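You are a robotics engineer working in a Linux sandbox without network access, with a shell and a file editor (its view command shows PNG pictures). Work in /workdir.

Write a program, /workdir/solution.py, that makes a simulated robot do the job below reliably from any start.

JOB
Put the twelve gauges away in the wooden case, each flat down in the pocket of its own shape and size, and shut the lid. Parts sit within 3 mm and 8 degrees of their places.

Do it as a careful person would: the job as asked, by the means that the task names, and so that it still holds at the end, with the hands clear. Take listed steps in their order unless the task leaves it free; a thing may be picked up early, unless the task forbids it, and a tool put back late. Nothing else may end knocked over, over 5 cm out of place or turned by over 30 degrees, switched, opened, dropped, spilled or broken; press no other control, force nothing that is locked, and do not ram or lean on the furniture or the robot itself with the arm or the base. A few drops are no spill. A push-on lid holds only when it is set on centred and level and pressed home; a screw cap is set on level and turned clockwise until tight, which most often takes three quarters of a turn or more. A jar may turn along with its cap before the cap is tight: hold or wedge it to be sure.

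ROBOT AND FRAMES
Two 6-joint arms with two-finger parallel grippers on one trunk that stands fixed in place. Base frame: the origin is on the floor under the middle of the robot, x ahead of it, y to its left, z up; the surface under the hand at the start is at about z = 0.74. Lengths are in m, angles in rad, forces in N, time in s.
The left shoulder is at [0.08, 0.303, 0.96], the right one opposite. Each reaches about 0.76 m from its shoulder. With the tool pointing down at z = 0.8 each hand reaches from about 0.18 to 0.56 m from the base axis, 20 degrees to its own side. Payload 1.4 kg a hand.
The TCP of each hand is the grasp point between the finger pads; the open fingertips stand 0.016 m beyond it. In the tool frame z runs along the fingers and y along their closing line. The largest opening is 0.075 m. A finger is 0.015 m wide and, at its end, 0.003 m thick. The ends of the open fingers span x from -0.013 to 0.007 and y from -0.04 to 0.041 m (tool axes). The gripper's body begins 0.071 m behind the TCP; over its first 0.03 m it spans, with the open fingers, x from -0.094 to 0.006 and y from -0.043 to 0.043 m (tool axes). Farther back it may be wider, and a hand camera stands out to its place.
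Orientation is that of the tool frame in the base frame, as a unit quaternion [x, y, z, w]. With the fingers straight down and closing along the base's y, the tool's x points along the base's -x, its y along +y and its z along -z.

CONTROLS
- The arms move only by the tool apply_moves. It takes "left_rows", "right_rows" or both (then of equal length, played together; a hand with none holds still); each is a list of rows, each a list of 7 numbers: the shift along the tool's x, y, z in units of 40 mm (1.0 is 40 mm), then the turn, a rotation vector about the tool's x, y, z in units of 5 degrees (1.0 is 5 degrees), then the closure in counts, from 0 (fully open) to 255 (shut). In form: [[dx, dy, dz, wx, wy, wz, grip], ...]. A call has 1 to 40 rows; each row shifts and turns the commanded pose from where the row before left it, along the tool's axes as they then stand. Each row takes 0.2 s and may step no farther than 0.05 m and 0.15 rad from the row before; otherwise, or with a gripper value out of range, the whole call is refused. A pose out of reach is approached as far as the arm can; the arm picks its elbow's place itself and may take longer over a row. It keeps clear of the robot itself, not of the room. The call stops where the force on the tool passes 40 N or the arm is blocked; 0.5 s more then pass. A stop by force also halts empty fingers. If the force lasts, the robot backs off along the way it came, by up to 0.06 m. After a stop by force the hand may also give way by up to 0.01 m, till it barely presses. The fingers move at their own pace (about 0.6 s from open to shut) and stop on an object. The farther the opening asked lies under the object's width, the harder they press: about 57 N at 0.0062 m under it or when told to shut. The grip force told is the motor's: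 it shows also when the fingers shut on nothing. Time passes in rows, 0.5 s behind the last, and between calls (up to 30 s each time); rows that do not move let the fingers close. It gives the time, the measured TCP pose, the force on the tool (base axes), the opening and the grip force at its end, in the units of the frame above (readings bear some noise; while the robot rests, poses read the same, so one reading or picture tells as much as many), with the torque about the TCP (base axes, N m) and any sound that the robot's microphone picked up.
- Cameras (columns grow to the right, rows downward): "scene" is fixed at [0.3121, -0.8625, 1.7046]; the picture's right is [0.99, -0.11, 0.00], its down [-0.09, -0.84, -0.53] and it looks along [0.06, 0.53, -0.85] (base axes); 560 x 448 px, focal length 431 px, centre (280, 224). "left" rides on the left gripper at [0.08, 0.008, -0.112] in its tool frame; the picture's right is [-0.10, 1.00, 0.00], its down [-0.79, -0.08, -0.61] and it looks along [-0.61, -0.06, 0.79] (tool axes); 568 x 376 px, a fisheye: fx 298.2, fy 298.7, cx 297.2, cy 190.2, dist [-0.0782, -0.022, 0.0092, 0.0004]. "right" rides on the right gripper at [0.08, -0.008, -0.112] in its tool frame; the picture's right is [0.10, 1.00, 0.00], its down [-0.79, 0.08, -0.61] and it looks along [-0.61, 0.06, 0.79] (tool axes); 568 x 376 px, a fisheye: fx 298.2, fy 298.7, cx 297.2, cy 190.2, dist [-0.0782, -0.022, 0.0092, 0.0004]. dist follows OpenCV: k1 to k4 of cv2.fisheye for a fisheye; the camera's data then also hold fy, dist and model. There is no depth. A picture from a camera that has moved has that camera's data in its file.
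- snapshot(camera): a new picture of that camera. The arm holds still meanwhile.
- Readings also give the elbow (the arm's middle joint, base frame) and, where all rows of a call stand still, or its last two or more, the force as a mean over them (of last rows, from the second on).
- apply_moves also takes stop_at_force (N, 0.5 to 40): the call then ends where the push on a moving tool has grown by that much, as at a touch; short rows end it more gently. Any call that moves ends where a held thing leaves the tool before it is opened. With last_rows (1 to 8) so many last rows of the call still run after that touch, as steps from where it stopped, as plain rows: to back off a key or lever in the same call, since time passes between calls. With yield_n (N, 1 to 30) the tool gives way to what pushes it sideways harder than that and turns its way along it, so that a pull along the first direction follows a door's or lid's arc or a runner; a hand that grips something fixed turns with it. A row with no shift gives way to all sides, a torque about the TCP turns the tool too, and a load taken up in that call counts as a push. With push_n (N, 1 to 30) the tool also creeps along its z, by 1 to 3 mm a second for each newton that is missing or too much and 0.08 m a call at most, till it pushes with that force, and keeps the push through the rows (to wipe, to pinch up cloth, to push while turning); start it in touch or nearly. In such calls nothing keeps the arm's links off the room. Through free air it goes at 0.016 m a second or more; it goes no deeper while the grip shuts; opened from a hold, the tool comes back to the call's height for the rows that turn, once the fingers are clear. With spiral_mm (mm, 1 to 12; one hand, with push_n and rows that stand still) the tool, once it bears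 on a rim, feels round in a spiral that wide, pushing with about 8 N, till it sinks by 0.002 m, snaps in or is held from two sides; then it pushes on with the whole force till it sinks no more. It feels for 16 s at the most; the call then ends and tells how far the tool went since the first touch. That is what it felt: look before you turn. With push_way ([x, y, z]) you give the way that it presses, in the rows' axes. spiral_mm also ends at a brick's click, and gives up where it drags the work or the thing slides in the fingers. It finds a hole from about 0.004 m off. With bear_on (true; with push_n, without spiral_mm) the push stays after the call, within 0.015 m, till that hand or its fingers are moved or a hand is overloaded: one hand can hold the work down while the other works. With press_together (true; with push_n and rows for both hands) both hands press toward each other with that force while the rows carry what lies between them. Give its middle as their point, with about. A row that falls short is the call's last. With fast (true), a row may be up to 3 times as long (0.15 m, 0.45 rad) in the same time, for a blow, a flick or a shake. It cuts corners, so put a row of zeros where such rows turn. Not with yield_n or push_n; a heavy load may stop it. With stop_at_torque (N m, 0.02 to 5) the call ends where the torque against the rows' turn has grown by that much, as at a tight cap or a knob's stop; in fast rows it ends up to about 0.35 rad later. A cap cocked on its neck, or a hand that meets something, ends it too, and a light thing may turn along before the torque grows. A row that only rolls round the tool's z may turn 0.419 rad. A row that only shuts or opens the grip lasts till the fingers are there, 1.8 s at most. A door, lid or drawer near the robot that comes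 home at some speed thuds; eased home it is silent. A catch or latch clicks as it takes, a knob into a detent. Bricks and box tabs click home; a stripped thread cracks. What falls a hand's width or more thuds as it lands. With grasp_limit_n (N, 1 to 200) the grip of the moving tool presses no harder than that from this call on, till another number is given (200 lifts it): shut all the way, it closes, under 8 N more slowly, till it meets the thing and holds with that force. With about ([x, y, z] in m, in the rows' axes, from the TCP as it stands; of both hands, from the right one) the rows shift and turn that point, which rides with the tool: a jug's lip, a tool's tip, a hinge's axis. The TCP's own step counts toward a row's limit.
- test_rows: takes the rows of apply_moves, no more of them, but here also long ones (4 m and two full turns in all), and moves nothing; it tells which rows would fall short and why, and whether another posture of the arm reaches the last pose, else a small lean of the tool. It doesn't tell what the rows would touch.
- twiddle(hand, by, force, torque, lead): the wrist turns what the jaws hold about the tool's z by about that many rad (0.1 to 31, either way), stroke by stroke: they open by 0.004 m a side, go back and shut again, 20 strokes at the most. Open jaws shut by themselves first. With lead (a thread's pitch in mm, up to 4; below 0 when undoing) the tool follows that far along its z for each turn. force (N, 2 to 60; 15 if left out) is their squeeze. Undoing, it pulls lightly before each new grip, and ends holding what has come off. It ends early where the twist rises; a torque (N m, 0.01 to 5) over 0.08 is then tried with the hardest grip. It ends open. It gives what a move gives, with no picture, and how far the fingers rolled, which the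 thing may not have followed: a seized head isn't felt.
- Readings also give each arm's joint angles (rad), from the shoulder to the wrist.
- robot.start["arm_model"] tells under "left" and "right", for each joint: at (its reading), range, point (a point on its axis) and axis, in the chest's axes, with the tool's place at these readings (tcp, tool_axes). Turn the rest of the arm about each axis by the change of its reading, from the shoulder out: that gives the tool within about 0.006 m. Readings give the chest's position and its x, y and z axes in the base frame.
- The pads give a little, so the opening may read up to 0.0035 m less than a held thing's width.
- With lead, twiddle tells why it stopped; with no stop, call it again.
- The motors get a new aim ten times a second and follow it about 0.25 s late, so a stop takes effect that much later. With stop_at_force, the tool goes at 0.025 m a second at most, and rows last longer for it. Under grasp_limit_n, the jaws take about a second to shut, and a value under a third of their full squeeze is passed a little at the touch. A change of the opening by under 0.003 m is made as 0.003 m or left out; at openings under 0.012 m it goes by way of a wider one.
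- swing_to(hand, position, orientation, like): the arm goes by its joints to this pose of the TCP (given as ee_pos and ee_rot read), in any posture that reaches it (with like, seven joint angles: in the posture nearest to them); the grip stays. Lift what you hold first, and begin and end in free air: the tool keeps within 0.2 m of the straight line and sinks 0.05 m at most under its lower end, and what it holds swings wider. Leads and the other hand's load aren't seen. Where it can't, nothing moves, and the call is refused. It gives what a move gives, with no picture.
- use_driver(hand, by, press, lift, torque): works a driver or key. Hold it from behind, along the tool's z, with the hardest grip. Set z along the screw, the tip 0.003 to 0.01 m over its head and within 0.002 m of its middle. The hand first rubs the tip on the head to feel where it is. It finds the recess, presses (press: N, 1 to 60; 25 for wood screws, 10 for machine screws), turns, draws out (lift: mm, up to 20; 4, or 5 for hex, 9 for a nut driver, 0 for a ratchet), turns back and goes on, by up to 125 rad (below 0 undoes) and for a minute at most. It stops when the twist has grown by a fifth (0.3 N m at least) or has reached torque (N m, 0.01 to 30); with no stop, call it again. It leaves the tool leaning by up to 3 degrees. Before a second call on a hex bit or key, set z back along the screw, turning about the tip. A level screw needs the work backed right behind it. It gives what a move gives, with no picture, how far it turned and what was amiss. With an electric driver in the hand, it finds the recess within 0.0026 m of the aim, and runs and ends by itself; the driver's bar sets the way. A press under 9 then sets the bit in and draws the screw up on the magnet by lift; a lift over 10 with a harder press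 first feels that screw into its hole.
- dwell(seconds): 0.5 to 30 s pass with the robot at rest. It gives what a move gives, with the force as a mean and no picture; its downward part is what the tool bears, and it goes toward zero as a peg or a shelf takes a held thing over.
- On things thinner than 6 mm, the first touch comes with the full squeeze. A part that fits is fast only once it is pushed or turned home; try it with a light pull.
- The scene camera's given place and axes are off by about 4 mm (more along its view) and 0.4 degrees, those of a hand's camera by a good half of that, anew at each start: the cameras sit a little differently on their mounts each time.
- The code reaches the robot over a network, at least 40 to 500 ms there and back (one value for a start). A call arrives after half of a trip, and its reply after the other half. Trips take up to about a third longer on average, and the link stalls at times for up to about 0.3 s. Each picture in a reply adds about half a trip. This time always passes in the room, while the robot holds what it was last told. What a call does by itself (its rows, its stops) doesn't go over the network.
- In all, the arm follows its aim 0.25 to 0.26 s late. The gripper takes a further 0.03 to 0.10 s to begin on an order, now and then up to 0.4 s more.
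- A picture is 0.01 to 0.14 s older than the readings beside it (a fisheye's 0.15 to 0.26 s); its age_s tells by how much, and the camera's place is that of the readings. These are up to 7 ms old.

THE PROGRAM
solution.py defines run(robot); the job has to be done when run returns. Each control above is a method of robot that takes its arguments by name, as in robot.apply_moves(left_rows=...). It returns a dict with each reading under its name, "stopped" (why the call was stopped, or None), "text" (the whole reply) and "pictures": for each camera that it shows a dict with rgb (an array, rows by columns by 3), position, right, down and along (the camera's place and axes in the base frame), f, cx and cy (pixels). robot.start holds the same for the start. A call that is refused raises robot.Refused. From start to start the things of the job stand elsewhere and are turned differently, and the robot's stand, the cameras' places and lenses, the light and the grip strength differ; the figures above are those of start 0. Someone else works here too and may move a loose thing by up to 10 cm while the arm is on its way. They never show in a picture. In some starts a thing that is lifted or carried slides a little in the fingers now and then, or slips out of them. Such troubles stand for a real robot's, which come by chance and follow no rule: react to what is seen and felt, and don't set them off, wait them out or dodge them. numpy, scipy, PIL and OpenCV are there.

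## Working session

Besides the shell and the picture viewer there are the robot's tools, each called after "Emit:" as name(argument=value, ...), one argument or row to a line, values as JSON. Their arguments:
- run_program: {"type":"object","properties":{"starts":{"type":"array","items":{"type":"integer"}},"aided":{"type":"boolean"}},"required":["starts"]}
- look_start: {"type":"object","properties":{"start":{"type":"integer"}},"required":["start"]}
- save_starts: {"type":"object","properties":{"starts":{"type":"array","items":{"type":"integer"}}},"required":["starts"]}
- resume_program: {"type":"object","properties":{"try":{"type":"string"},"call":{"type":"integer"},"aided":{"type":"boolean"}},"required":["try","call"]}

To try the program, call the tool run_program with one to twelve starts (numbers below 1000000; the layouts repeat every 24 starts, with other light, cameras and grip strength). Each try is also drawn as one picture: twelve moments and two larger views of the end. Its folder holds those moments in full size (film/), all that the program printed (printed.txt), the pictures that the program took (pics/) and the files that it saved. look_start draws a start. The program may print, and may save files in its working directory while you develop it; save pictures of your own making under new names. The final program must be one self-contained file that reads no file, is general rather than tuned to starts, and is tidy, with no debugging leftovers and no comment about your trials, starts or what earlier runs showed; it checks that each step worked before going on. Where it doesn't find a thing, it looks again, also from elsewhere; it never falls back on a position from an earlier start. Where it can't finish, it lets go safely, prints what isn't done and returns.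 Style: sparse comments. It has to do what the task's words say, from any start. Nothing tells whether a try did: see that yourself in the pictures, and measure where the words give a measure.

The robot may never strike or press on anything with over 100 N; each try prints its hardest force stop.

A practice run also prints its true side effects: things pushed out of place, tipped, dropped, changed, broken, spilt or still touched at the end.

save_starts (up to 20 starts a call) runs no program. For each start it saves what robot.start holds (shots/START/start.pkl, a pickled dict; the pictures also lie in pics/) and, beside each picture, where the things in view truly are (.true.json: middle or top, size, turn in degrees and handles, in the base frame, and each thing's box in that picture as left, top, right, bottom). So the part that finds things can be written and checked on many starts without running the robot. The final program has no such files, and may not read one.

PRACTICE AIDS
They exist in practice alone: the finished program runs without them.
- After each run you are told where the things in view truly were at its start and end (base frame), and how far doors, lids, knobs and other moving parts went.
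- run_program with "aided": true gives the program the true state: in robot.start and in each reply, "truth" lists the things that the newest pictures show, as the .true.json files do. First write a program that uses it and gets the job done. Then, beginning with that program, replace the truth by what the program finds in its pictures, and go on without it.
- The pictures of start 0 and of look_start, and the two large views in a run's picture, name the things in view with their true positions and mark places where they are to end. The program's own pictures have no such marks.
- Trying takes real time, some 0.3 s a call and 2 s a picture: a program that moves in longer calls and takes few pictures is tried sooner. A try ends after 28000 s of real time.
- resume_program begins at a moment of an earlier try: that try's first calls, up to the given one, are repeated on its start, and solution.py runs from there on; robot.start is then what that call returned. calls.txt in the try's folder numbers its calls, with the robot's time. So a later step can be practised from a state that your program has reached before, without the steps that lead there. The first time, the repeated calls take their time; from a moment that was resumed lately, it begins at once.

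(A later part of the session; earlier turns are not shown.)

```bash
cd /workdir && wc -l src/* && cat src/i_job.py
```

```text
   202 src/a_geometry.py
   165 src/b_kinematics.py
   124 src/c_belief.py
   358 src/d_vision.py
   158 src/d_vision2.py
   391 src/e_scene.py
   244 src/f_arm.py
   435 src/g_handling.py
   262 src/h_case.py
   327 src/i_job.py
  2666 total
# ---------------------------------------------------------------- the job

EASY, HARD = 5.0, 7.0
REGRASP = 2.5
PATIENCE = 12
# A fit on a useless picture can end in a numerical error, and is then tried again like any other step.
MISHAPS = (Trouble, ValueError, IndexError, cv2.error)


class Job:
    def __init__(self, robot):
        self.scene = Scene(robot)
        self.hands = Hands(self.scene)
        self.lid, self.slider = Lid(self.hands), Slider(self.hands)
        self.failures = dict.fromkeys(GAUGES, 0)
        self.order, self.pressing = GAUGES, set()

    @property
    def home(self):
        return self.scene.belief.pose("room")

    def near_home(self):
        off = inv(self.home) @ self.scene.case
        return norm(off[:2, 3]) < 0.033 and abs(yaw_of(off)) < 0.33

    def begin(self):
        """Find the case, if need be with the hands raised and turned to other parts of the table."""
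        scene, cameras = self.scene, ("scene", *SIDES)
        pictures = [scene.develop(camera, scene.robot.start["pictures"][camera]) for camera in cameras]
        for arm in self.hands.arms:
            arm.hold_here()
        swings = [0.0, 0.6, -0.5]
        while not scene.find_case(pictures):
            if not swings:
                raise Trouble("the case is not to be seen")
            swing = swings.pop(0) * np.eye(6)[0]
            for arm in self.hands.arms:
                arm.follow([PARKED[arm.side] + arm.side * swing], 0.5)
            pictures = [scene.snap(camera) for camera in cameras]
        scene.track_lid(pictures[0], 0.3)
        for picture in pictures:
            scene.survey(picture)

    def pocket_cost(self, gauge, case, solids):
        return min(pocket_costs(arm, gauge, case, solids, 2).min() for arm in self.hands.arms)

    def fetch_cost(self, gauge, solids):
        pose = self.hands.supposed(gauge)
        return min(grasp_costs(arm, gauge, pose, solids, thinning=2).min() for arm in self.hands.arms)

    def within_reach(self, case, limit, gauges, hemmed_in=()):
        """Whether the pockets of these gauges can be filled; one that cannot goes to the front of the list."""
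        opened, shut = (self.scene.solids(self.scene.unseated, case, angle) for angle in (LID_OPEN, 0.0))
        for gauge in gauges:
            if self.pocket_cost(gauge, case, opened) > limit:
                gauges.sort(key=lambda other: other is not gauge)
                return False
        return all(min(self.fetch_cost(gauge, solids) for solids in (shut, opened))
                   < limit + max(self.fetch_cost(gauge, shut[3:]) - 3.5, 0) for gauge in hemmed_in)

    def hemmed_in(self):
        """The gauges that cannot be taken unless the case makes room."""
        scene = self.scene
        return [gauge for gauge in scene.unseated if gauge in scene.lying
                and not self.within_reach(scene.case, HARD, [], [gauge])
                and self.fetch_cost(gauge, scene.solids(GAUGES)[3:]) < np.inf]

    def working_place(self):
        """The nearest pose of the case at which the hands reach all that is left to do."""
        scene, needs = self.scene, (self.scene.unseated, self.hemmed_in())
        if self.within_reach(scene.case, HARD, *needs):
            return scene.case
        x, y, turn = grid(np.arange(-10, 3) * 0.02, np.arange(-8, 9) * 0.035, np.arange(-7, 8) * 0.2)
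        poses = shift(x, y, 0) @ scene.case @ rot(2, turn)
        poses = poses[inset(scene.table, carry(poses, corners(*CASE_BOX))).min(-1) > 0]
        for thing in scene.lying.keys() & {REST, *needs[1]}:
            poses = poses[gap_to_case(poses, thing, scene.lying[thing]) > 0.015]
        for pose in poses[np.argsort(displacement(poses, scene.case))[:1200]]:
            if self.within_reach(shift(0.015, 0, 0) @ pose, HARD, *needs) and self.within_reach(pose, EASY, *needs):
                return pose
        return scene.case

    def sweep(self, place):
        return [solid for share in np.linspace(0, 1, 2 + int(displacement(self.scene.case, place) / 0.06))
                for solid in case_solids(halfway(self.scene.case, place, share), LID_OPEN)[:2]]

    def in_the_way(self, gauge, place):
        """Whether a gauge has to be moved before the case stands open at its working place."""
        scene = self.scene
        middle = (scene.lying[gauge] @ up(0.012))[:3, 3]
        if displacement(scene.case, place) > 0.015:
            if min(solid.distance(middle) for solid in self.sweep(place)) < gauge.radius + 0.03:
                return True
        solids = scene.solids(scene.unseated, place, LID_OPEN)
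        cost = self.fetch_cost(gauge, solids)
        return cost > EASY and cost > self.fetch_cost(gauge, solids[3:]) + 2

    def spots(self, gauge, place):
        """Free places on the table, those handy for both arms first."""
        scene = self.scene
        points, unseen = raised(FLOOR[::4, ::4].reshape(-1, 2), TABLE + 0.012), scene.covered[::4, ::4].ravel() < 0.25
        solids = scene.solids([gauge]) + self.sweep(place) + ([] if self.near_home() else self.sweep(self.home))
        gaps = [solid.distance(points) for solid in solids] + [inset(scene.table, points) + 0.015]
        room = np.min(gaps, 0) - gauge.radius
        reach = norm(np.abs(points[:, :2]) - SHOULDER[:2])
        handy = norm(points[:, :2] - [0.33, 0]) - np.minimum(room, 0.07) + RANDOM.uniform(0, 0.35, len(points))
        order = [n for n in np.argsort(handy + 0.2 * unseen) if room[n] > 0.035 and 0.15 < reach[n] < 0.6]
        if not order:
            raise Trouble(f"there is no place to set the {gauge.name} down")
        return flat(*points[order, :2].T, TABLE, RANDOM.uniform(0, 2 * np.pi, len(order)))[:120]

    def route(self, gauge, start, place, solids, stopover=False):
        """Cheapest way into the pocket: its cost, the arm and kind of grasp, and where to set down first, if at all.

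        `start` holds the cost of beginning with each arm and kind of grasp."""
        scene, arms = self.scene, self.hands.arms
        later = scene.solids([gauge], place, LID_OPEN)
        last = np.array([pocket_costs(arm, gauge, place, later, 2).min(0) for arm in arms])
        last += self.failures[gauge] * RANDOM.uniform(0, 2, last.shape)
        options = [((start + last + 99 * stopover), None)]
        spots, costs = [], []
        for spot in self.spots(gauge, place) if options[0][0].min() > start.min() + last.min() + REGRASP else ():
            spots.append(spot)
            costs.append([grasp_costs(arm, gauge, spot, solids + later[:3], thinning=2).min(0) for arm in arms])
            table = np.array(costs)
            onward = (table + last).min((1, 2), keepdims=True) + REGRASP
            onward = np.minimum(onward, (table + (table + onward).min(0)).min((1, 2), keepdims=True) + REGRASP)
            options[1:] = zip(start + table + onward, spots)
            least = min(totals.min() for totals, _ in options)
            if least < start.min() + last.min() + REGRASP + 0.15 * len(spots):
                break
        totals, spot = min(options, key=lambda option: option[0].min())
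        side, kind = np.unravel_index(totals.argmin(), totals.shape)
        return totals.min(), arms[side], kind, spot

    def rank(self, gauge):
        """Fallen gauges go first and troublesome ones last, unless their neighbours would then shut them out."""
        return (max(self.failures[gauge] - 6 * (gauge in self.pressing), 0) - 3 * (gauge in self.scene.fallen)) // 2

    def transfer(self, gauges, place, stopover=False):
        """Take the first gauge that is easy to take, or else the easiest, one step toward its pocket."""
        scene, hands, options = self.scene, self.hands, []
        for gauge in sorted(gauges, key=self.rank):
            if scene.lying[gauge][2, 2] < 0.6 and self.failures[gauge] < PATIENCE:
                self.failures[gauge] += 1
                hands.turn_over(gauge, self.spots(gauge, place))
                return True
            pose, solids = hands.supposed(gauge), scene.solids([gauge])
            start = np.array([grasp_costs(arm, gauge, pose, solids).min(0) for arm in hands.arms])
            crowding = start.min() - min(self.fetch_cost(gauge, scene.solids(scene.unseated)), 99)
            start += self.failures[gauge] * RANDOM.uniform(0, 2, start.shape)
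            if crowding < 99 and self.failures[gauge] < PATIENCE:
                cost, *how = self.route(gauge, start, place, solids, stopover)
                if cost < 99:
                    options.append((crowding, gauge, *how, cost))
                    if crowding < 1.5:
                        break
        if not options:
            return False
        _, gauge, arm, kind, spot, cost = min(options, key=lambda option: option[0])
        log('==', gauge.name, arm.name, 'tilt', '%.0f' % np.degrees(np.arcsin(grasps(gauge)[0][0, kind, 2, 0]) * -(gauge.shape != 'ball')), 'cost %.1f' % cost, None if spot is None else spot[:2, 3] * 1e3, report(scene))
        self.failures[gauge] += 1
        hands.pick(arm, gauge, kind)
        if spot is None:
            hands.insert()
        else:
            hands.set_down(spot)
        self.failures[gauge] -= 1
        return True

    def clear_the_way(self, offset):
        """Take gauges from behind the lid and from where the case is to go."""
        scene = self.scene

        def awkward():
            return [gauge for gauge in scene.unseated
                    if gauge in scene.fallen or gauge in scene.lying and self.in_the_way(gauge, self.home @ offset)]

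        def behind_lid(gauge):
            now, shut = (self.fetch_cost(gauge, scene.solids(scene.unseated, lid_angle=a)) for a in (None, 0.0))
            return now > max(EASY, shut + 1.5)

        for _ in range(3):
            self.transfer(list(scene.fallen), self.home @ offset, stopover=True)
        if not {*scene.lying, *scene.lost}.issuperset(scene.unseated) or any(map(behind_lid, awkward())):
            self.lid.swing(0.0, 0.1)
            self.hands.search()
        for _ in GAUGES:
            if not self.transfer(awkward(), self.home @ offset, stopover=True):
                break
        self.lid.swing(LID_OPEN, 0.1)

    def prepare(self):
        """Bring every gauge and every pocket within reach, with the lid open."""
        scene = self.scene
        self.hands.search()
        offset, needs = inv(self.home) @ self.working_place(), (scene.unseated, self.hemmed_in())
        log('== prepare', to_vector(offset)[[0, 1, 5]] * 1e3, report(scene))
        self.clear_the_way(offset)
        if displacement(scene.case, self.home @ offset) > 0.015:
            for _ in range(6):
                self.slider.stroke(self.home @ offset)
                if (displacement(scene.case, self.home @ offset) < 0.012
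                        or self.within_reach(shift(0.005, 0, 0) @ scene.case, EASY, *needs)):
                    break
            self.clear_the_way(inv(self.home) @ scene.case)
        self.order = sorted(scene.unseated, key=self.urgency, reverse=True)
        self.pressing = {gauge for gauge in self.order if self.crowded_costs(gauge, scene.case).min() > HARD}
        if set(self.hemmed_in()) - set(needs[1]):
            raise Trouble("the case has to make more room")

    def crowded_costs(self, gauge, case):
        """How hard it is for each arm to fill a pocket once the others are full."""
        solids = self.scene.solids(GAUGES, case)
        solids += [Solid(case @ other.seat, other.box, other.round) for other in GAUGES if other is not gauge]
        return np.array([min(pocket_costs(arm, gauge, case, solids, 2).min(), 12) for arm in self.hands.arms])

    def urgency(self, gauge):
        case, solids = self.scene.case, self.scene.solids(self.scene.unseated)
        now = np.array([min(pocket_costs(arm, gauge, case, solids, 2).min(), 12) for arm in self.hands.arms])
        later = self.crowded_costs(gauge, case)
        return 3 * later.min() - 2.5 * now.min() + np.sum(later - now)

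    def recover(self):
        """Get back to empty hands that are clear of everything."""
        scene, hands, gauge = self.scene, self.hands, self.scene.held
        if gauge and hands.arm.opening < 0.015:
            scene.held = None
            scene.lose(gauge, hands.arm.pose[:3, 3])
        if not scene.held:
            hands.back_off()
            return
        with contextlib.suppress(Trouble):
            hands.arm.slide(up(0.015) @ hands.arm.pose)
        start, spot = np.full((2, grasps(gauge)[1].shape[1]), np.inf), None
        if hands.kind is not None:
            start[hands.arms.index(hands.arm), hands.kind] = 0
            spot = self.route(gauge, start, scene.case, scene.solids(), stopover=True)[3]
        if spot is None:
            hands.unload(self.spots(gauge, scene.case))
        else:
            hands.set_down(spot)

    def attempt(self, step, tries):
        """Repeat a step until it goes through, tidying up after each mishap."""
        for _ in range(tries):
            try:
                return step()
            except MISHAPS as trouble:
                log('TROUBLE', where(trouble))
                for _ in range(4):
                    try:
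                        self.recover()
                        break
                    except MISHAPS as trouble:
                        log('TROUBLE', where(trouble))
                if self.scene.held:
                    raise

    def stow(self, gauges):
        scene = self.scene
        for _ in range(40 * (scene.lid_angle > 1.4)):
            if not set(scene.lying).issuperset(scene.unseated):
                self.hands.search()
            due = [gauge for gauge in dict.fromkeys([*gauges, *scene.fallen]) if gauge in scene.lying]
            if not self.transfer(due, scene.case):
                return

    def slide_home(self):
        self.hands.search()
        self.clear_the_way(np.eye(4))
        for _ in range(6):
            if not self.near_home():
                self.slider.stroke(self.home)

    def fill(self):
        """Fill the far pockets while the case is drawn near, and the others once it is back in its place."""
        self.attempt(self.prepare, 12)
        if not self.near_home():
            far = [gauge for gauge in self.order if self.crowded_costs(gauge, self.home).min() > HARD - 1]
            log('== far', [gauge.name for gauge in far])
            self.attempt(lambda: self.stow(far), 12)
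            self.attempt(self.slide_home, 5)
        self.attempt(lambda: self.stow(self.order), 20)

    def work(self):
        scene = self.scene
        self.begin()
        for _ in range(3):
            if scene.unseated:
                self.fill()
                scene.covered[:] *= 0.4
        if not any(scene.level(gauge.middle(pose)) > TABLE for gauge, pose in scene.fallen.items()):
            self.attempt(lambda: self.lid.swing(0.0, 0.04), 5)
            self.attempt(lambda: self.lid.swing(0.0, 0.04, may_fall=True), 5)
        self.attempt(self.hands.park, 3)

    def give_up(self):
        """Lower what is still held onto whatever is under it, and take the hand away."""
        scene, arm = self.scene, self.hands.arm
        if scene.held:
            place = scene.belief.pose("gauge")[:3, 3]
            with contextlib.suppress(Trouble):
                arm.slide(up(scene.level(place) - place[2]) @ arm.pose, 0.1)
            self.hands.let_go()
            self.hands.park()

    def left_undone(self):
        scene = self.scene
        undone = [f"the {gauge.name} is not in its pocket" for gauge in scene.unseated]
        if scene.lid_angle > 0.04:
            undone.append("the lid is not shut")
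        if not self.near_home():
            undone.append("the case is not back in its place")
        return undone


def run(robot):
    job = Job(robot)
    try:
        job.work()
    except (*MISHAPS, robot.Refused) as trouble:
        print("Giving up:", trouble)
        with contextlib.suppress(*MISHAPS, robot.Refused):
            job.give_up()
    undone = job.left_undone()
    print("Not done: " + "; ".join(undone) if undone else "All twelve gauges are in their pockets and the lid is shut.")
```

```bash
cd /workdir && cat src/g_handling.py
```

```text
# ---------------------------------------------------------------- handling gauges

UP = np.array([0.0, 0.0, 1.0])
GRASP_TOLERANCE = np.array([0.003, 0.003, 0.002, 0.03, 0.04, 0.04])
SPHERE_TOLERANCE = np.array([0.003, 0.003, 0.0017, 0.1, 0.1, 0.1])


@functools.cache
def grasps(gauge):
    """Tool poses in the gauge's frame, their widths and their risks; those of a column are alike by symmetry."""
    count, sphere = {1: 2, 2: 4}.get(gauge.turns, gauge.turns), gauge.shape == "ball"
    # Tilt and bank in degrees; millimetres by which the grasp is shallower than usual, off the middle, and lower.
    if sphere:
        styles = [grid(np.arange(-36, 57, 4), (-25, 0, 25), 0, 0, 0), grid((-12, 12), 0, 4, 0, 0),
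                  grid(np.arange(48, 61, 2), (-12, 0, 12), (2, 5), 0, 0)]
    else:
        styles = [grid(np.arange(-36, 57, 4), 0, 0, 0, 0), grid((44, 48, 52, 54, 56), 0, 4, 0, 0),
                  grid((-40, -36, -30), 0, 2, 0 if gauge.bore else (7, 14), (0, 9)),
                  grid((48, 52), 0, 2, () if gauge.bore else (-7, -12), 0)]
    yaws = np.radians(np.c_[:count] * 360 / count + 30 * (count == 6))
    tilt, bank, short, off, low = np.hstack(styles)
    lifts = np.where(sphere, gauge.radius, 0.0215 - (short * np.cos(np.radians(tilt)) + low) / 1000)
    tools = (flat(gauge.balance, 0, 0, yaws) @ shift(off / 1000, 0, lifts)
             @ aim(0, np.radians(tilt), np.radians(bank)) @ up(-short / 1000))
    widths = np.ptp(np.c_[-np.sin(yaws), np.cos(yaws)] @ gauge.outline.T, axis=1, keepdims=True).round(4)
    widths, risks = np.broadcast_arrays(widths, (short / 4) ** 2 + np.abs(off) / 7 + low / 18)
    shape = (-1, 1) if sphere else (gauge.turns, -1)
    return tools.reshape(*shape, 4, 4), widths.reshape(shape), risks.reshape(shape)


def toppled_grasps(gauge, pose):
    """The frame about whose y a toppled gauge is to be turned; then tool poses and width along and across that axis."""
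    axes = np.vstack([np.eye(3), -np.eye(3)])
    top = axes[np.argmax(axes @ pose[2, :3])]
    level = [axis for axis in axes if not axis @ top and not (axis[0] and gauge.turns == 1)]
    pivot = max(level, key=lambda axis: np.cross(top, axis) @ [0.3, 0, 1])
    frame = shift(gauge.balance, 0, gauge.height / 2)
    frame[:3, :3] = np.c_[np.cross(pivot, top), pivot, top]
    holds = aim(*grid([0, np.pi], np.radians(np.arange(-36, 57, 4))))
    sizes = np.ptp(gauge_hull(gauge) @ frame[:3, :3], axis=0)
    return frame, *[(frame @ holds, sizes[1]), (frame @ rot(2, np.pi / 2) @ holds, sizes[0])][:len(level) // 2]


def pose_costs(arm, tools, before, solids, opening):
    """How awkward each tool pose is to take, coming from a pose before it; infinite where it cannot be done."""
    q, earlier = inverse(arm.base, tools), inverse(arm.base, before)
    possible = arm.reaches(q) & arm.reaches(earlier, 0.03)
    costs, opening = np.full(possible.shape, np.inf), np.broadcast_to(np.minimum(opening, WIDE), possible.shape)
    for width in np.unique(opening[possible]):
        some, space = possible & (opening == width), Space(arm, solids, width)
        gap = np.minimum(space.clearance(q[some]), space.clearance(earlier[some]) + 0.004)
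        costs[some] = np.where(gap > 0, 4 * np.exp(-gap.clip(0) / 0.003), np.inf)
    low, high = arm.limits
    strain = np.exp(-np.minimum(q - low, high - q).clip(0) / 0.08).sum(-1)
    sight = np.linspace(carry(tools, PINCH[None]), carry(before, LENS[None]), 12)[..., 0, :]
    hidden = np.clip(1 - TRUNK[0].distance(sight).min(0) / 0.01, 0, 1)
    return costs + strain + 5 * hidden + 0.3 * q[..., 4] ** 2 + 0.1 * q[..., 5] ** 2


def under_beam(pose):
    return TRUNK[0].distance(pose[:3, 3]) < 0.055


def grasp_costs(arm, gauge, pose, solids, spare=0.018, thinning=1):
    tools, widths, risks = (array[::thinning if gauge.bore else 1] for array in grasps(gauge))
    tools = pose @ tools
    before = tools @ up(-0.02) if under_beam(pose) else up(0.02) @ tools
    costs = risks + pose_costs(arm, tools, before, solids, widths + spare)
    return costs + (lean_of(tools @ rot(1, -0.1)) / (0.65 if gauge.shape == "ball" else 0.52)) ** 2


def pocket_costs(arm, gauge, case, solids, thinning=1):
    body = Solid(up(-0.006 * (gauge.shape == "ball")) @ case, CASE_BOX)
    return grasp_costs(arm, gauge, case @ gauge.seat, [body] + solids[1:], 0.009, thinning)


def laid(gauge, poses):
    """The poses, moved up or down till the gauge just touches the table."""
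    return up(TABLE - carry(poses, gauge_hull(gauge))[..., 2].min(-1)) @ poses


def clamped(gauge, in_hand, grasp):
    """Where shut jaws leave a gauge: in their middle, square to the pads."""
    middle = up(gauge.height / 2)
    centred = in_hand @ middle
    centred[1, 3] = 0
    centred[:3, :3] = cv2.Rodrigues(np.cross((in_hand @ grasp)[:3, 1], [0, 1, 0]))[0] @ in_hand[:3, :3]
    return centred @ inv(middle)


def plausible(heights, low, high):
    return 1 / (1 + ((heights - heights.clip(low, high)) / 0.001) ** 2) ** 2


class Hands:
    def __init__(self, scene):
        self.scene, self.belief, self.arms = scene, scene.belief, list(scene.arms.values())
        self.arm, self.kind = self.arms[0], None

    def space(self, arm, but=()):
        held = self.scene.held
        load = load_balls(held, self.belief.value["gauge"]) if held and arm is self.arm else None
        return Space(arm, self.scene.solids(but), arm.asked_opening or arm.opening, load, arm.other.q)

    def park(self, *arms):
        for arm in arms or (self.arm, self.arm.other):
            if np.abs(arm.q - PARKED[arm.side]).max() > 0.1:
                arm.travel(self.space(arm), PARKED[arm.side])

    def go(self, arm, pose, pace=1.0):
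        self.park(arm.other)
        self.arm = arm
        arm.travel(self.space(arm), arm.solve(pose), pace)

    def viewpoints(self, arm, spots):
        """Poses to look from, how well each shows the spots, and how much it shows of the case."""
        swing, out, height, tilt, turn = grid(np.arange(-1.2, 1.1, 0.3), [0.22, 0.32, 0.42, 0.52, 0.62], [0.9, 1.04],
                                              [-0.2, 0.15, 0.5, 0.85], [-1.5, 0, 1.5])
        q = inverse(arm.base, flat(*arm.base[:2, 3], 0, arm.side * swing) @ shift(out, 0, height)
                    @ aim(0, tilt) @ rot(2, turn))
        q = q[arm.reaches(q, -0.03)]
        q = q[self.space(arm).headroom(q) > MARGIN + 0.003]
        picture, case, lid = self.scene.open_view[arm.name], self.scene.case_hulls(), self.scene.lid_hulls()
        pockets = carry(self.scene.case, np.array([gauge.seat[:3, 3] for gauge in GAUGES]))[:, :2]
        for pose in forward(arm.base, RANDOM.permutation(q)[:90]):
            picture.pose = pose @ self.belief.value[arm.camera]
            inside = (inv(self.belief.pose("lid")) @ picture.pose)[2, 3] < 0.03
            yield (arm, pose, view_quality(picture, picture.without(case), spots),
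                   view_quality(picture, picture.without(lid), pockets).mean() * (1 if inside else 0.3))

    def look_from(self, arm, pose, opening=WIDE):
        arm.asked_opening = opening
        self.go(arm, pose)
        picture = self.scene.look(arm.name)
        self.scene.survey(picture)
        return picture

    def look_at(self, spot):
        """A picture of a spot from above, taken from another side each time."""
        yaw, tilt, back = grid(np.arange(-6, 7) * 0.4, np.arange(-2, 4) * 0.25, [0.1, 0.14, 0.2])
        tools = shift(*spot[:2], self.scene.level(spot)) @ aim(yaw, tilt) @ shift(0.02, 0, -back)
        costs = np.array([pose_costs(arm, tools, up(-0.02) @ tools, self.scene.solids(), WIDE) + (arm is not self.arm)
                          for arm in self.arms]) + 4 * tilt ** 2 + 15 * back + RANDOM.uniform(0, 4, len(tools))
        if costs.min() == np.inf:
            return self.scene.look("scene")
        side, index = np.unravel_index(costs.argmin(), costs.shape)
        return self.look_from(self.arms[side], tools[index])

    def find_lost(self, gauge, spots):
        scene = self.scene
        for spot in spots:
            pose = scene.seek(self.look_at(spot), gauge, spot)
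            log('== seek', gauge.name, pose is not None and (pose[2, 2].round(2), true_offset(gauge, inv(scene.case) @ shift(*gauge.middle(pose)) @ up(-gauge.height / 2))))
            if pose is not None:
                scene.adopt(gauge, pose)
                return

    def search(self):
        """Look for missing gauges where they were lost, all over the table, and on the case."""
        scene = self.scene
        for gauge, place in list(scene.lost.items()):
            self.find_lost(gauge, [place] * 2)
        self.search_table()
        for gauge in scene.lost.keys() - scene.certain:
            hunches = [scene.lying[gauge][:3, 3]] if gauge in scene.lying else []
            self.find_lost(gauge, [*hunches, *carry(scene.case, np.outer([-0.1, 0, 0.1], [1, 0, 0]))])

    def search_table(self):
        """Look at the parts of the table not yet seen well, the most telling view first."""
        scene = self.scene

        def settled():
            return scene.certain.issuperset(scene.unseated)

        if settled() and all(scene.calibrated(view) for view in scene.open_view.values()):
            return
        self.park()
        scene.survey(scene.look("scene"))
        cells = np.zeros(scene.covered.shape, bool)
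        cells[::3, ::3] = True
        cells &= (inset(scene.table, FLOOR) > 0.02) & (norm(np.abs(FLOOR) - SHOULDER[:2]) < 0.74)
        views = [view for arm in self.arms for view in self.viewpoints(arm, FLOOR[cells])]
        for arm in self.arms:
            for view in sorted((view for view in views if view[0] is arm), key=lambda view: -view[3])[:3]:
                if not scene.calibrated(scene.open_view[arm.name]):
                    self.look_from(*view[:2])
        for _ in range(12):
            gains = [np.maximum(quality.clip(0, 0.7) - scene.covered[cells], 0).sum() * min(1, 0.6 + of_case)
                     * (1 if arm is self.arm else 0.6) for arm, _, quality, of_case in views]
            if settled() or max(gains, default=0) < 8:
                return
            self.look_from(*views.pop(np.argmax(gains))[:2])

    def way_out(self, arm, tool, distance, but=()):
        """The shift by which the tool best leaves a pose, or comes to it."""
        back = -tool[:3, 2]
        ways = np.array([UP, back + UP, back, back - 0.35 * UP, [1, 0, 0.6]])
        ways = distance * unit(ways - np.outer(ways @ tool[:3, 1], tool[:3, 1]))
        q = inverse(arm.base, shift(*ways.T) @ tool)
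        gaps = Space(arm, self.scene.solids(but), arm.asked_opening or arm.opening).clearance(q)
        ease = arm.reaches(q, 0.03) + 0.03 * np.minimum(q[:, 2], 0.7)
        return ways[np.argmax(np.minimum(gaps, 0.012) + ease - 0.0005 * np.arange(len(ways)))]

    def close_in(self, arm, target, away, observe, tolerance=GRASP_TOLERANCE):
        """Bring the open hand to a target that each new picture pins down better."""
        goal = target()
        for attempt in range(6):
            if norm((arm.pose - arm.aimed)[:3, 3]) > 0.02:
                raise Trouble("something holds the hand up")
            arm.approach(goal, unit(away) * (0.014 if attempt else 0.03), pace=0.07)
            observe(self.scene.look(arm.name))
            miss = to_vector(inv(arm.pose) @ target())
            log('  miss', miss * 1e3)
            if np.all(np.abs(miss) < tolerance):
                return
            goal = arm.aimed @ from_vector(miss * min(0.85, 0.008 / norm(miss[:3])))
        if np.any(np.abs(miss) > 2 * tolerance):
            raise Trouble("the hand does not get to its place")

    def supposed(self, gauge):
        """Where a gauge is taken to lie: one that seems just out of reach may well be a little nearer."""
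        pose, fixtures = self.scene.lying[gauge], self.scene.solids(GAUGES)[3:]
        outward = (pose[:3, 3] - SHOULDER * np.sign(pose[:3, 3])) * [1, 1, 0]
        for step in (0, 0.006, 0.012, 0.018) if norm(outward) > 0.66 else ():
            nearer = shift(*-step * unit(outward)) @ pose
            if any(grasp_costs(arm, gauge, nearer, fixtures).min() < np.inf for arm in self.arms):
                return nearer
        return pose

    def pick(self, arm, gauge, kind):
        row = np.argmin(grasp_costs(arm, gauge, self.supposed(gauge), self.scene.solids([gauge]))[:, kind])
        self.take(arm, gauge, *(array[row, kind] for array in grasps(gauge)[:2]))
        self.kind = kind

    def take(self, arm, gauge, grasp, width):
        scene, belief, planned, self.kind = self.scene, self.belief, self.scene.lying[gauge], None
        arm.asked_opening = narrow = min(WIDE, width + 0.02)
        tool = self.supposed(gauge) @ grasp
        away = self.way_out(arm, tool, 0.03 + gauge.height / 2, [gauge])
        above = shift(*away) @ tool
        roomy = Space(arm, scene.solids([gauge]), WIDE).clearance(arm.solve(above[None]))[0] > 0.014
        picture = self.look_from(arm, above, WIDE if roomy else narrow)
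        found = scene.lying.get(gauge)
        if found is None or norm((found - planned)[:3, 3]) > 0.015:
            scene.distrust(planned[:3, 3], 0.15)
            raise Trouble(f"the {gauge.name} is not where it was")
        turn = wrap(yaw_of(found) - yaw_of(planned), 2 * np.pi / gauge.turns) * (not gauge.round)
        if abs(turn) > 0.2:
            raise Trouble(f"the {gauge.name} is turned another way")
        found = shift(*(found - planned)[:3, 3]) @ planned @ rot(2, turn)
        belief.put("gauge", found, scene.leeway(gauge, found, picture))
        if not scene.track_gauge(picture, gauge):
            scene.lose(gauge, gauge.middle(found))
            raise Trouble(f"the {gauge.name} is not to be seen")
        arm.asked_opening = narrow
        try:
            self.close_in(arm, lambda: belief.pose("gauge") @ grasp, away, lambda view: scene.track_gauge(view, gauge),
                          SPHERE_TOLERANCE if gauge.shape == "ball" else GRASP_TOLERANCE)
        except Trouble:
            scene.forget(gauge, found[:3, 3])
            scene.adopt(gauge, shift(*(belief.pose("gauge") - found)[:2, 3], 0) @ found)
            raise
        arm.jaws(0)
        log('  grip', (arm.opening - width) * 1e3)
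        if not -0.0036 < arm.opening - width < 0.002:
            scene.lose(gauge, gauge.middle(found))
            raise Trouble(f"the grip on the {gauge.name} is not its width")
        spread = [0.001, 0.001, 0.0012] + [0.015 * (gauge.shape != "ball")] * 2 + [0.012 * (not gauge.round)]
        belief.put("gauge", clamped(gauge, inv(arm.pose) @ belief.pose("gauge"), grasp), spread, arm.name)
        scene.held = gauge
        scene.forget(gauge, found[:3, 3])
        arm.exert(gauge.weight * UP)
        arm.follow(arm.solve([up(0.002 if under_beam(found) else 0.008) @ arm.pose, shift(*away) @ arm.pose]), 0.3)
        self.check_grip()

    def check_grip(self):
        if self.arm.opening < 0.015:
            raise Trouble(f"the {self.scene.held.name} has slipped out")

    def look_at_load(self):
        self.check_grip()
        return self.scene.look(self.arm.name)

    def carry_to(self, pose, costs, height):
        """Take the held gauge over a place; gives that place, turned to suit the hand."""
        gauge, in_hand = self.scene.held, self.belief.value["gauge"]
        planned = grasps(gauge)[0][np.argmin(costs[:, self.kind]), self.kind]
        if gauge.shape == "ball":
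            in_hand = shift(*((in_hand - inv(planned)) @ up(gauge.radius))[:3, 3]) @ inv(planned)
            self.belief.put("gauge", in_hand, [0.0015] * 3 + [0] * 3, self.arm.name)
        turn = yaw_of(planned @ in_hand)
        pose = pose @ rot(2, turn - wrap(turn, 2 * np.pi / gauge.turns))
        self.go(self.arm, self.holding(pose, height), 0.35 if gauge.shape == "ball" else 0.7)
        return pose

    def holding(self, pose, height=0.0):
        """The tool pose that has the held gauge at some height over a place."""
        return up(height) @ pose @ inv(self.belief.value["gauge"])

    def lower(self, goal, beyond=0.0):
        self.arm.approach(goal, 0.012 * UP, beyond)

    def let_go(self):
        arm, gauge = self.arm, self.scene.held
        self.scene.held = None
        arm.exert()
        arm.slide(arm.pose, 0.1)
        arm.jaws(arm.opening + 0.009)
        arm.slide(shift(*self.way_out(arm, arm.pose, 0.028 + gauge.height / 2, [gauge])) @ arm.pose, 0.25)

    def set_down(self, spot):
        scene, arm, gauge = self.scene, self.arm, self.scene.held
        spot = self.carry_to(spot, grasp_costs(arm, gauge, spot, scene.solids(), 0.009), 0.022)
        scene.survey(self.look_at_load())
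        if min(solid.distance((spot @ up(0.01))[:3, 3]) for solid in scene.solids()) < gauge.radius + 0.004:
            raise Trouble("the place on the table is taken")
        self.lower(self.holding(spot), 0.004)
        self.look_at_load()
        log('  set down', to_vector(inv(spot) @ self.belief.pose("gauge")) * 1e3, (arm.pose - arm.aimed)[2, 3] * 1e3)
        if self.belief.pose("gauge")[2, 3] > TABLE + 0.001:
            arm.slide(up(-0.006) @ arm.aimed, 0.05)
        reached = self.belief.pose("gauge")
        scene.remember(gauge, flat(*reached[:2, 3], TABLE, yaw_of(reached)))
        self.let_go()

    def landing_costs(self, arm, gauge, landings, holds, width):
        tools = landings[:, None] @ holds
        return pose_costs(arm, tools, up(0.02) @ tools, self.scene.solids([gauge]), width + 0.009)

    def lay_down(self, landing):
        """Leave the held gauge on the table in any attitude; it will have to be looked for."""
        gauge = self.scene.held
        self.go(self.arm, self.holding(landing, 0.022), 0.7)
        self.look_at_load()
        self.lower(self.holding(landing), 0.002)
        self.let_go()
        self.scene.lose(gauge, gauge.middle(landing))

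    def unload(self, spots):
        gauge, pose = self.scene.held, self.belief.pose("gauge")
        landings = laid(gauge, spots @ shift(*-gauge.middle(pose)) @ pose)
        costs = self.landing_costs(self.arm, gauge, landings, inv(pose) @ self.arm.pose, self.arm.opening)
        self.lay_down(landings[costs.argmin()])

    def turn_over(self, gauge, spots):
        """Give a toppled gauge most of a quarter turn toward its foot, or else bring it where that can be done."""
        pose = self.scene.lying[gauge]
        frame, *pinches = toppled_grasps(gauge, pose)
        turned, carried = (laid(gauge, spots @ rot(1, turn) @ inv(frame)) for turn in (1.2, 0))

        def costs_at(poses, pinch):
            return np.array([self.landing_costs(arm, gauge, poses, pinch[0], pinch[1] + 0.009) for arm in self.arms])

        turning = costs_at(turned, pinches[0])
        carrying = [costs_at(carried, pinch) for pinch in pinches]
        onward = (carrying[0] + turning.min(1, keepdims=True)).min((0, 2), keepdims=True).clip(0, 20) + 8
        options = [(turning, turned, pinches[0])]
        options += [(costs + onward, carried, pinch) for costs, pinch in zip(carrying, pinches)]
        options = [(costs + costs_at(pose[None], pinch), landings, *pinch) for costs, landings, pinch in options]
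        costs, landings, holds, width = min(options, key=lambda option: option[0].min())
        if costs.min() == np.inf:
            raise Trouble(f"the {gauge.name} cannot be turned over")
        side, landing, hold = np.unravel_index(costs.argmin(), costs.shape)
        log('== turn over', gauge.name, pose[2, :3], landings is turned, hold, costs.min())
        self.take(self.arms[side], gauge, holds[hold], width)
        self.lay_down(landings[landing])

    def insert(self):
        scene, arm, gauge = self.scene, self.arm, self.scene.held
        costs = pocket_costs(arm, gauge, scene.case, scene.solids())
        seat = inv(scene.case) @ self.carry_to(scene.case @ gauge.seat, costs, gauge.depth + 0.02)
        self.look_at_load()
        for _ in range(2):
            self.lower(self.holding(scene.case @ seat, gauge.depth + 0.006))
            self.look_at_load()
            log('  rehearsal', to_vector(inv(scene.case @ seat @ up(gauge.depth + 0.006)) @ self.belief.pose("gauge")) * 1e3)
            if self.seek_pocket(seat):
                scene.seated.add(gauge)
                self.let_go()
                place = (scene.case @ seat)[:3, 3]
                if (scene.sits_in_pocket(scene.look(arm.name), gauge)
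                        or scene.sits_in_pocket(self.look_at(place), gauge)):
                    return
                scene.lose(gauge, place)
                break
        raise Trouble(f"the {gauge.name} does not go into its pocket")

    def press_down(self, floor):
        """Push the held gauge down for as long as it gives way; returns how far the command has gone."""
        height, pushed = np.inf, 0.0
        while pushed < 0.025 and floor < self.belief.pose("gauge")[2, 3] < height - 0.0008:
            height, pushed = self.belief.pose("gauge")[2, 3], pushed + 0.009
            self.arm.push_on(up(-0.009))
            log('    pushed', (self.belief.pose("gauge")[2, 3] - np.array([height, floor])) * 1e3)
        return pushed

    def seek_pocket(self, seat):
        """Lower the held gauge till it sinks in. Each landing on the edge tells how far off it has been judged."""
        scene, arm, gauge = self.scene, self.arm, self.scene.held
        sight = unit(self.belief.relative(arm.camera, "gauge")[0][:3, 3])
        errors = 0.002 * RANDOM.standard_t(3, (500, 1)) * sight + 0.0005 * RANDOM.standard_t(3, (500, 3))
        odds, sphere = np.ones(len(errors)), gauge.shape == "ball"
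        goal = arm.aimed @ inv(arm.pose) @ self.holding(scene.case @ seat, gauge.depth)
        for attempt in range(5):
            self.lower(goal, 0.005)
            touched = self.belief.pose("gauge")
            pushed = 0.005 + self.press_down(RIM + seat[2, 3] + (0.005 if sphere else 0.001))
            skid = (self.belief.pose("gauge") - touched)[:3, 3]
            self.check_grip()
            scene.track_case(scene.snap(arm.name))
            place = scene.case @ seat
            miss = to_vector(inv(place) @ self.belief.pose("gauge"))
            landed = miss[:3] - errors
            propped = carry(arm.pose, FINGERTIP)[:, 2].min() < RIM + INSERT + 0.002
            fits = np.where(norm(landed[:, :2]) < 1.3 * PLAY, 0.8, 0.05)
            sunk = odds * fits * plausible(landed[:, 2], 0, 0.005 if propped else 0.002)
            odds = sunk + odds * (1 - fits) * plausible(landed[:, 2], gauge.depth - 0.002, gauge.depth)
            log('  down', attempt, miss * 1e3, true_offset(gauge, seat), propped, '%.2f' % (sunk.sum() / odds.sum()), skid @ place[:3, :2] * 1e3)
            rolls_in = sphere and norm(miss[:3] / [0.005, 0.005, 0.012]) < 1
            if rolls_in or sunk.sum() > (0.8 - 0.12 * attempt) * odds.sum():
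                return True
            likeliest = errors[np.argmax((norm(errors[:, None, :2] - errors[:, :2]) < PLAY) @ odds)]
            miss[:3] -= likeliest + 0.8 * skid @ place[:3, :3]
            goal = place @ from_vector(-miss * [0.8, 0.8, 0, 0.3, 0.3, 0.7]) @ inv(place) @ up(pushed) @ arm.aimed
        return False

    def back_off(self):
        """Open the hand and take it clear of whatever it is near."""
        arm = self.arm
        arm.exert()
        arm.hold_here()
        if arm.opening > arm.asked_opening + 0.004:
            arm.jaws(arm.opening + 0.014)
        if self.space(arm).headroom(arm.q[None])[0] < 0.011:
            arm.slide(shift(*self.way_out(arm, arm.pose, 0.035)) @ arm.pose)
```

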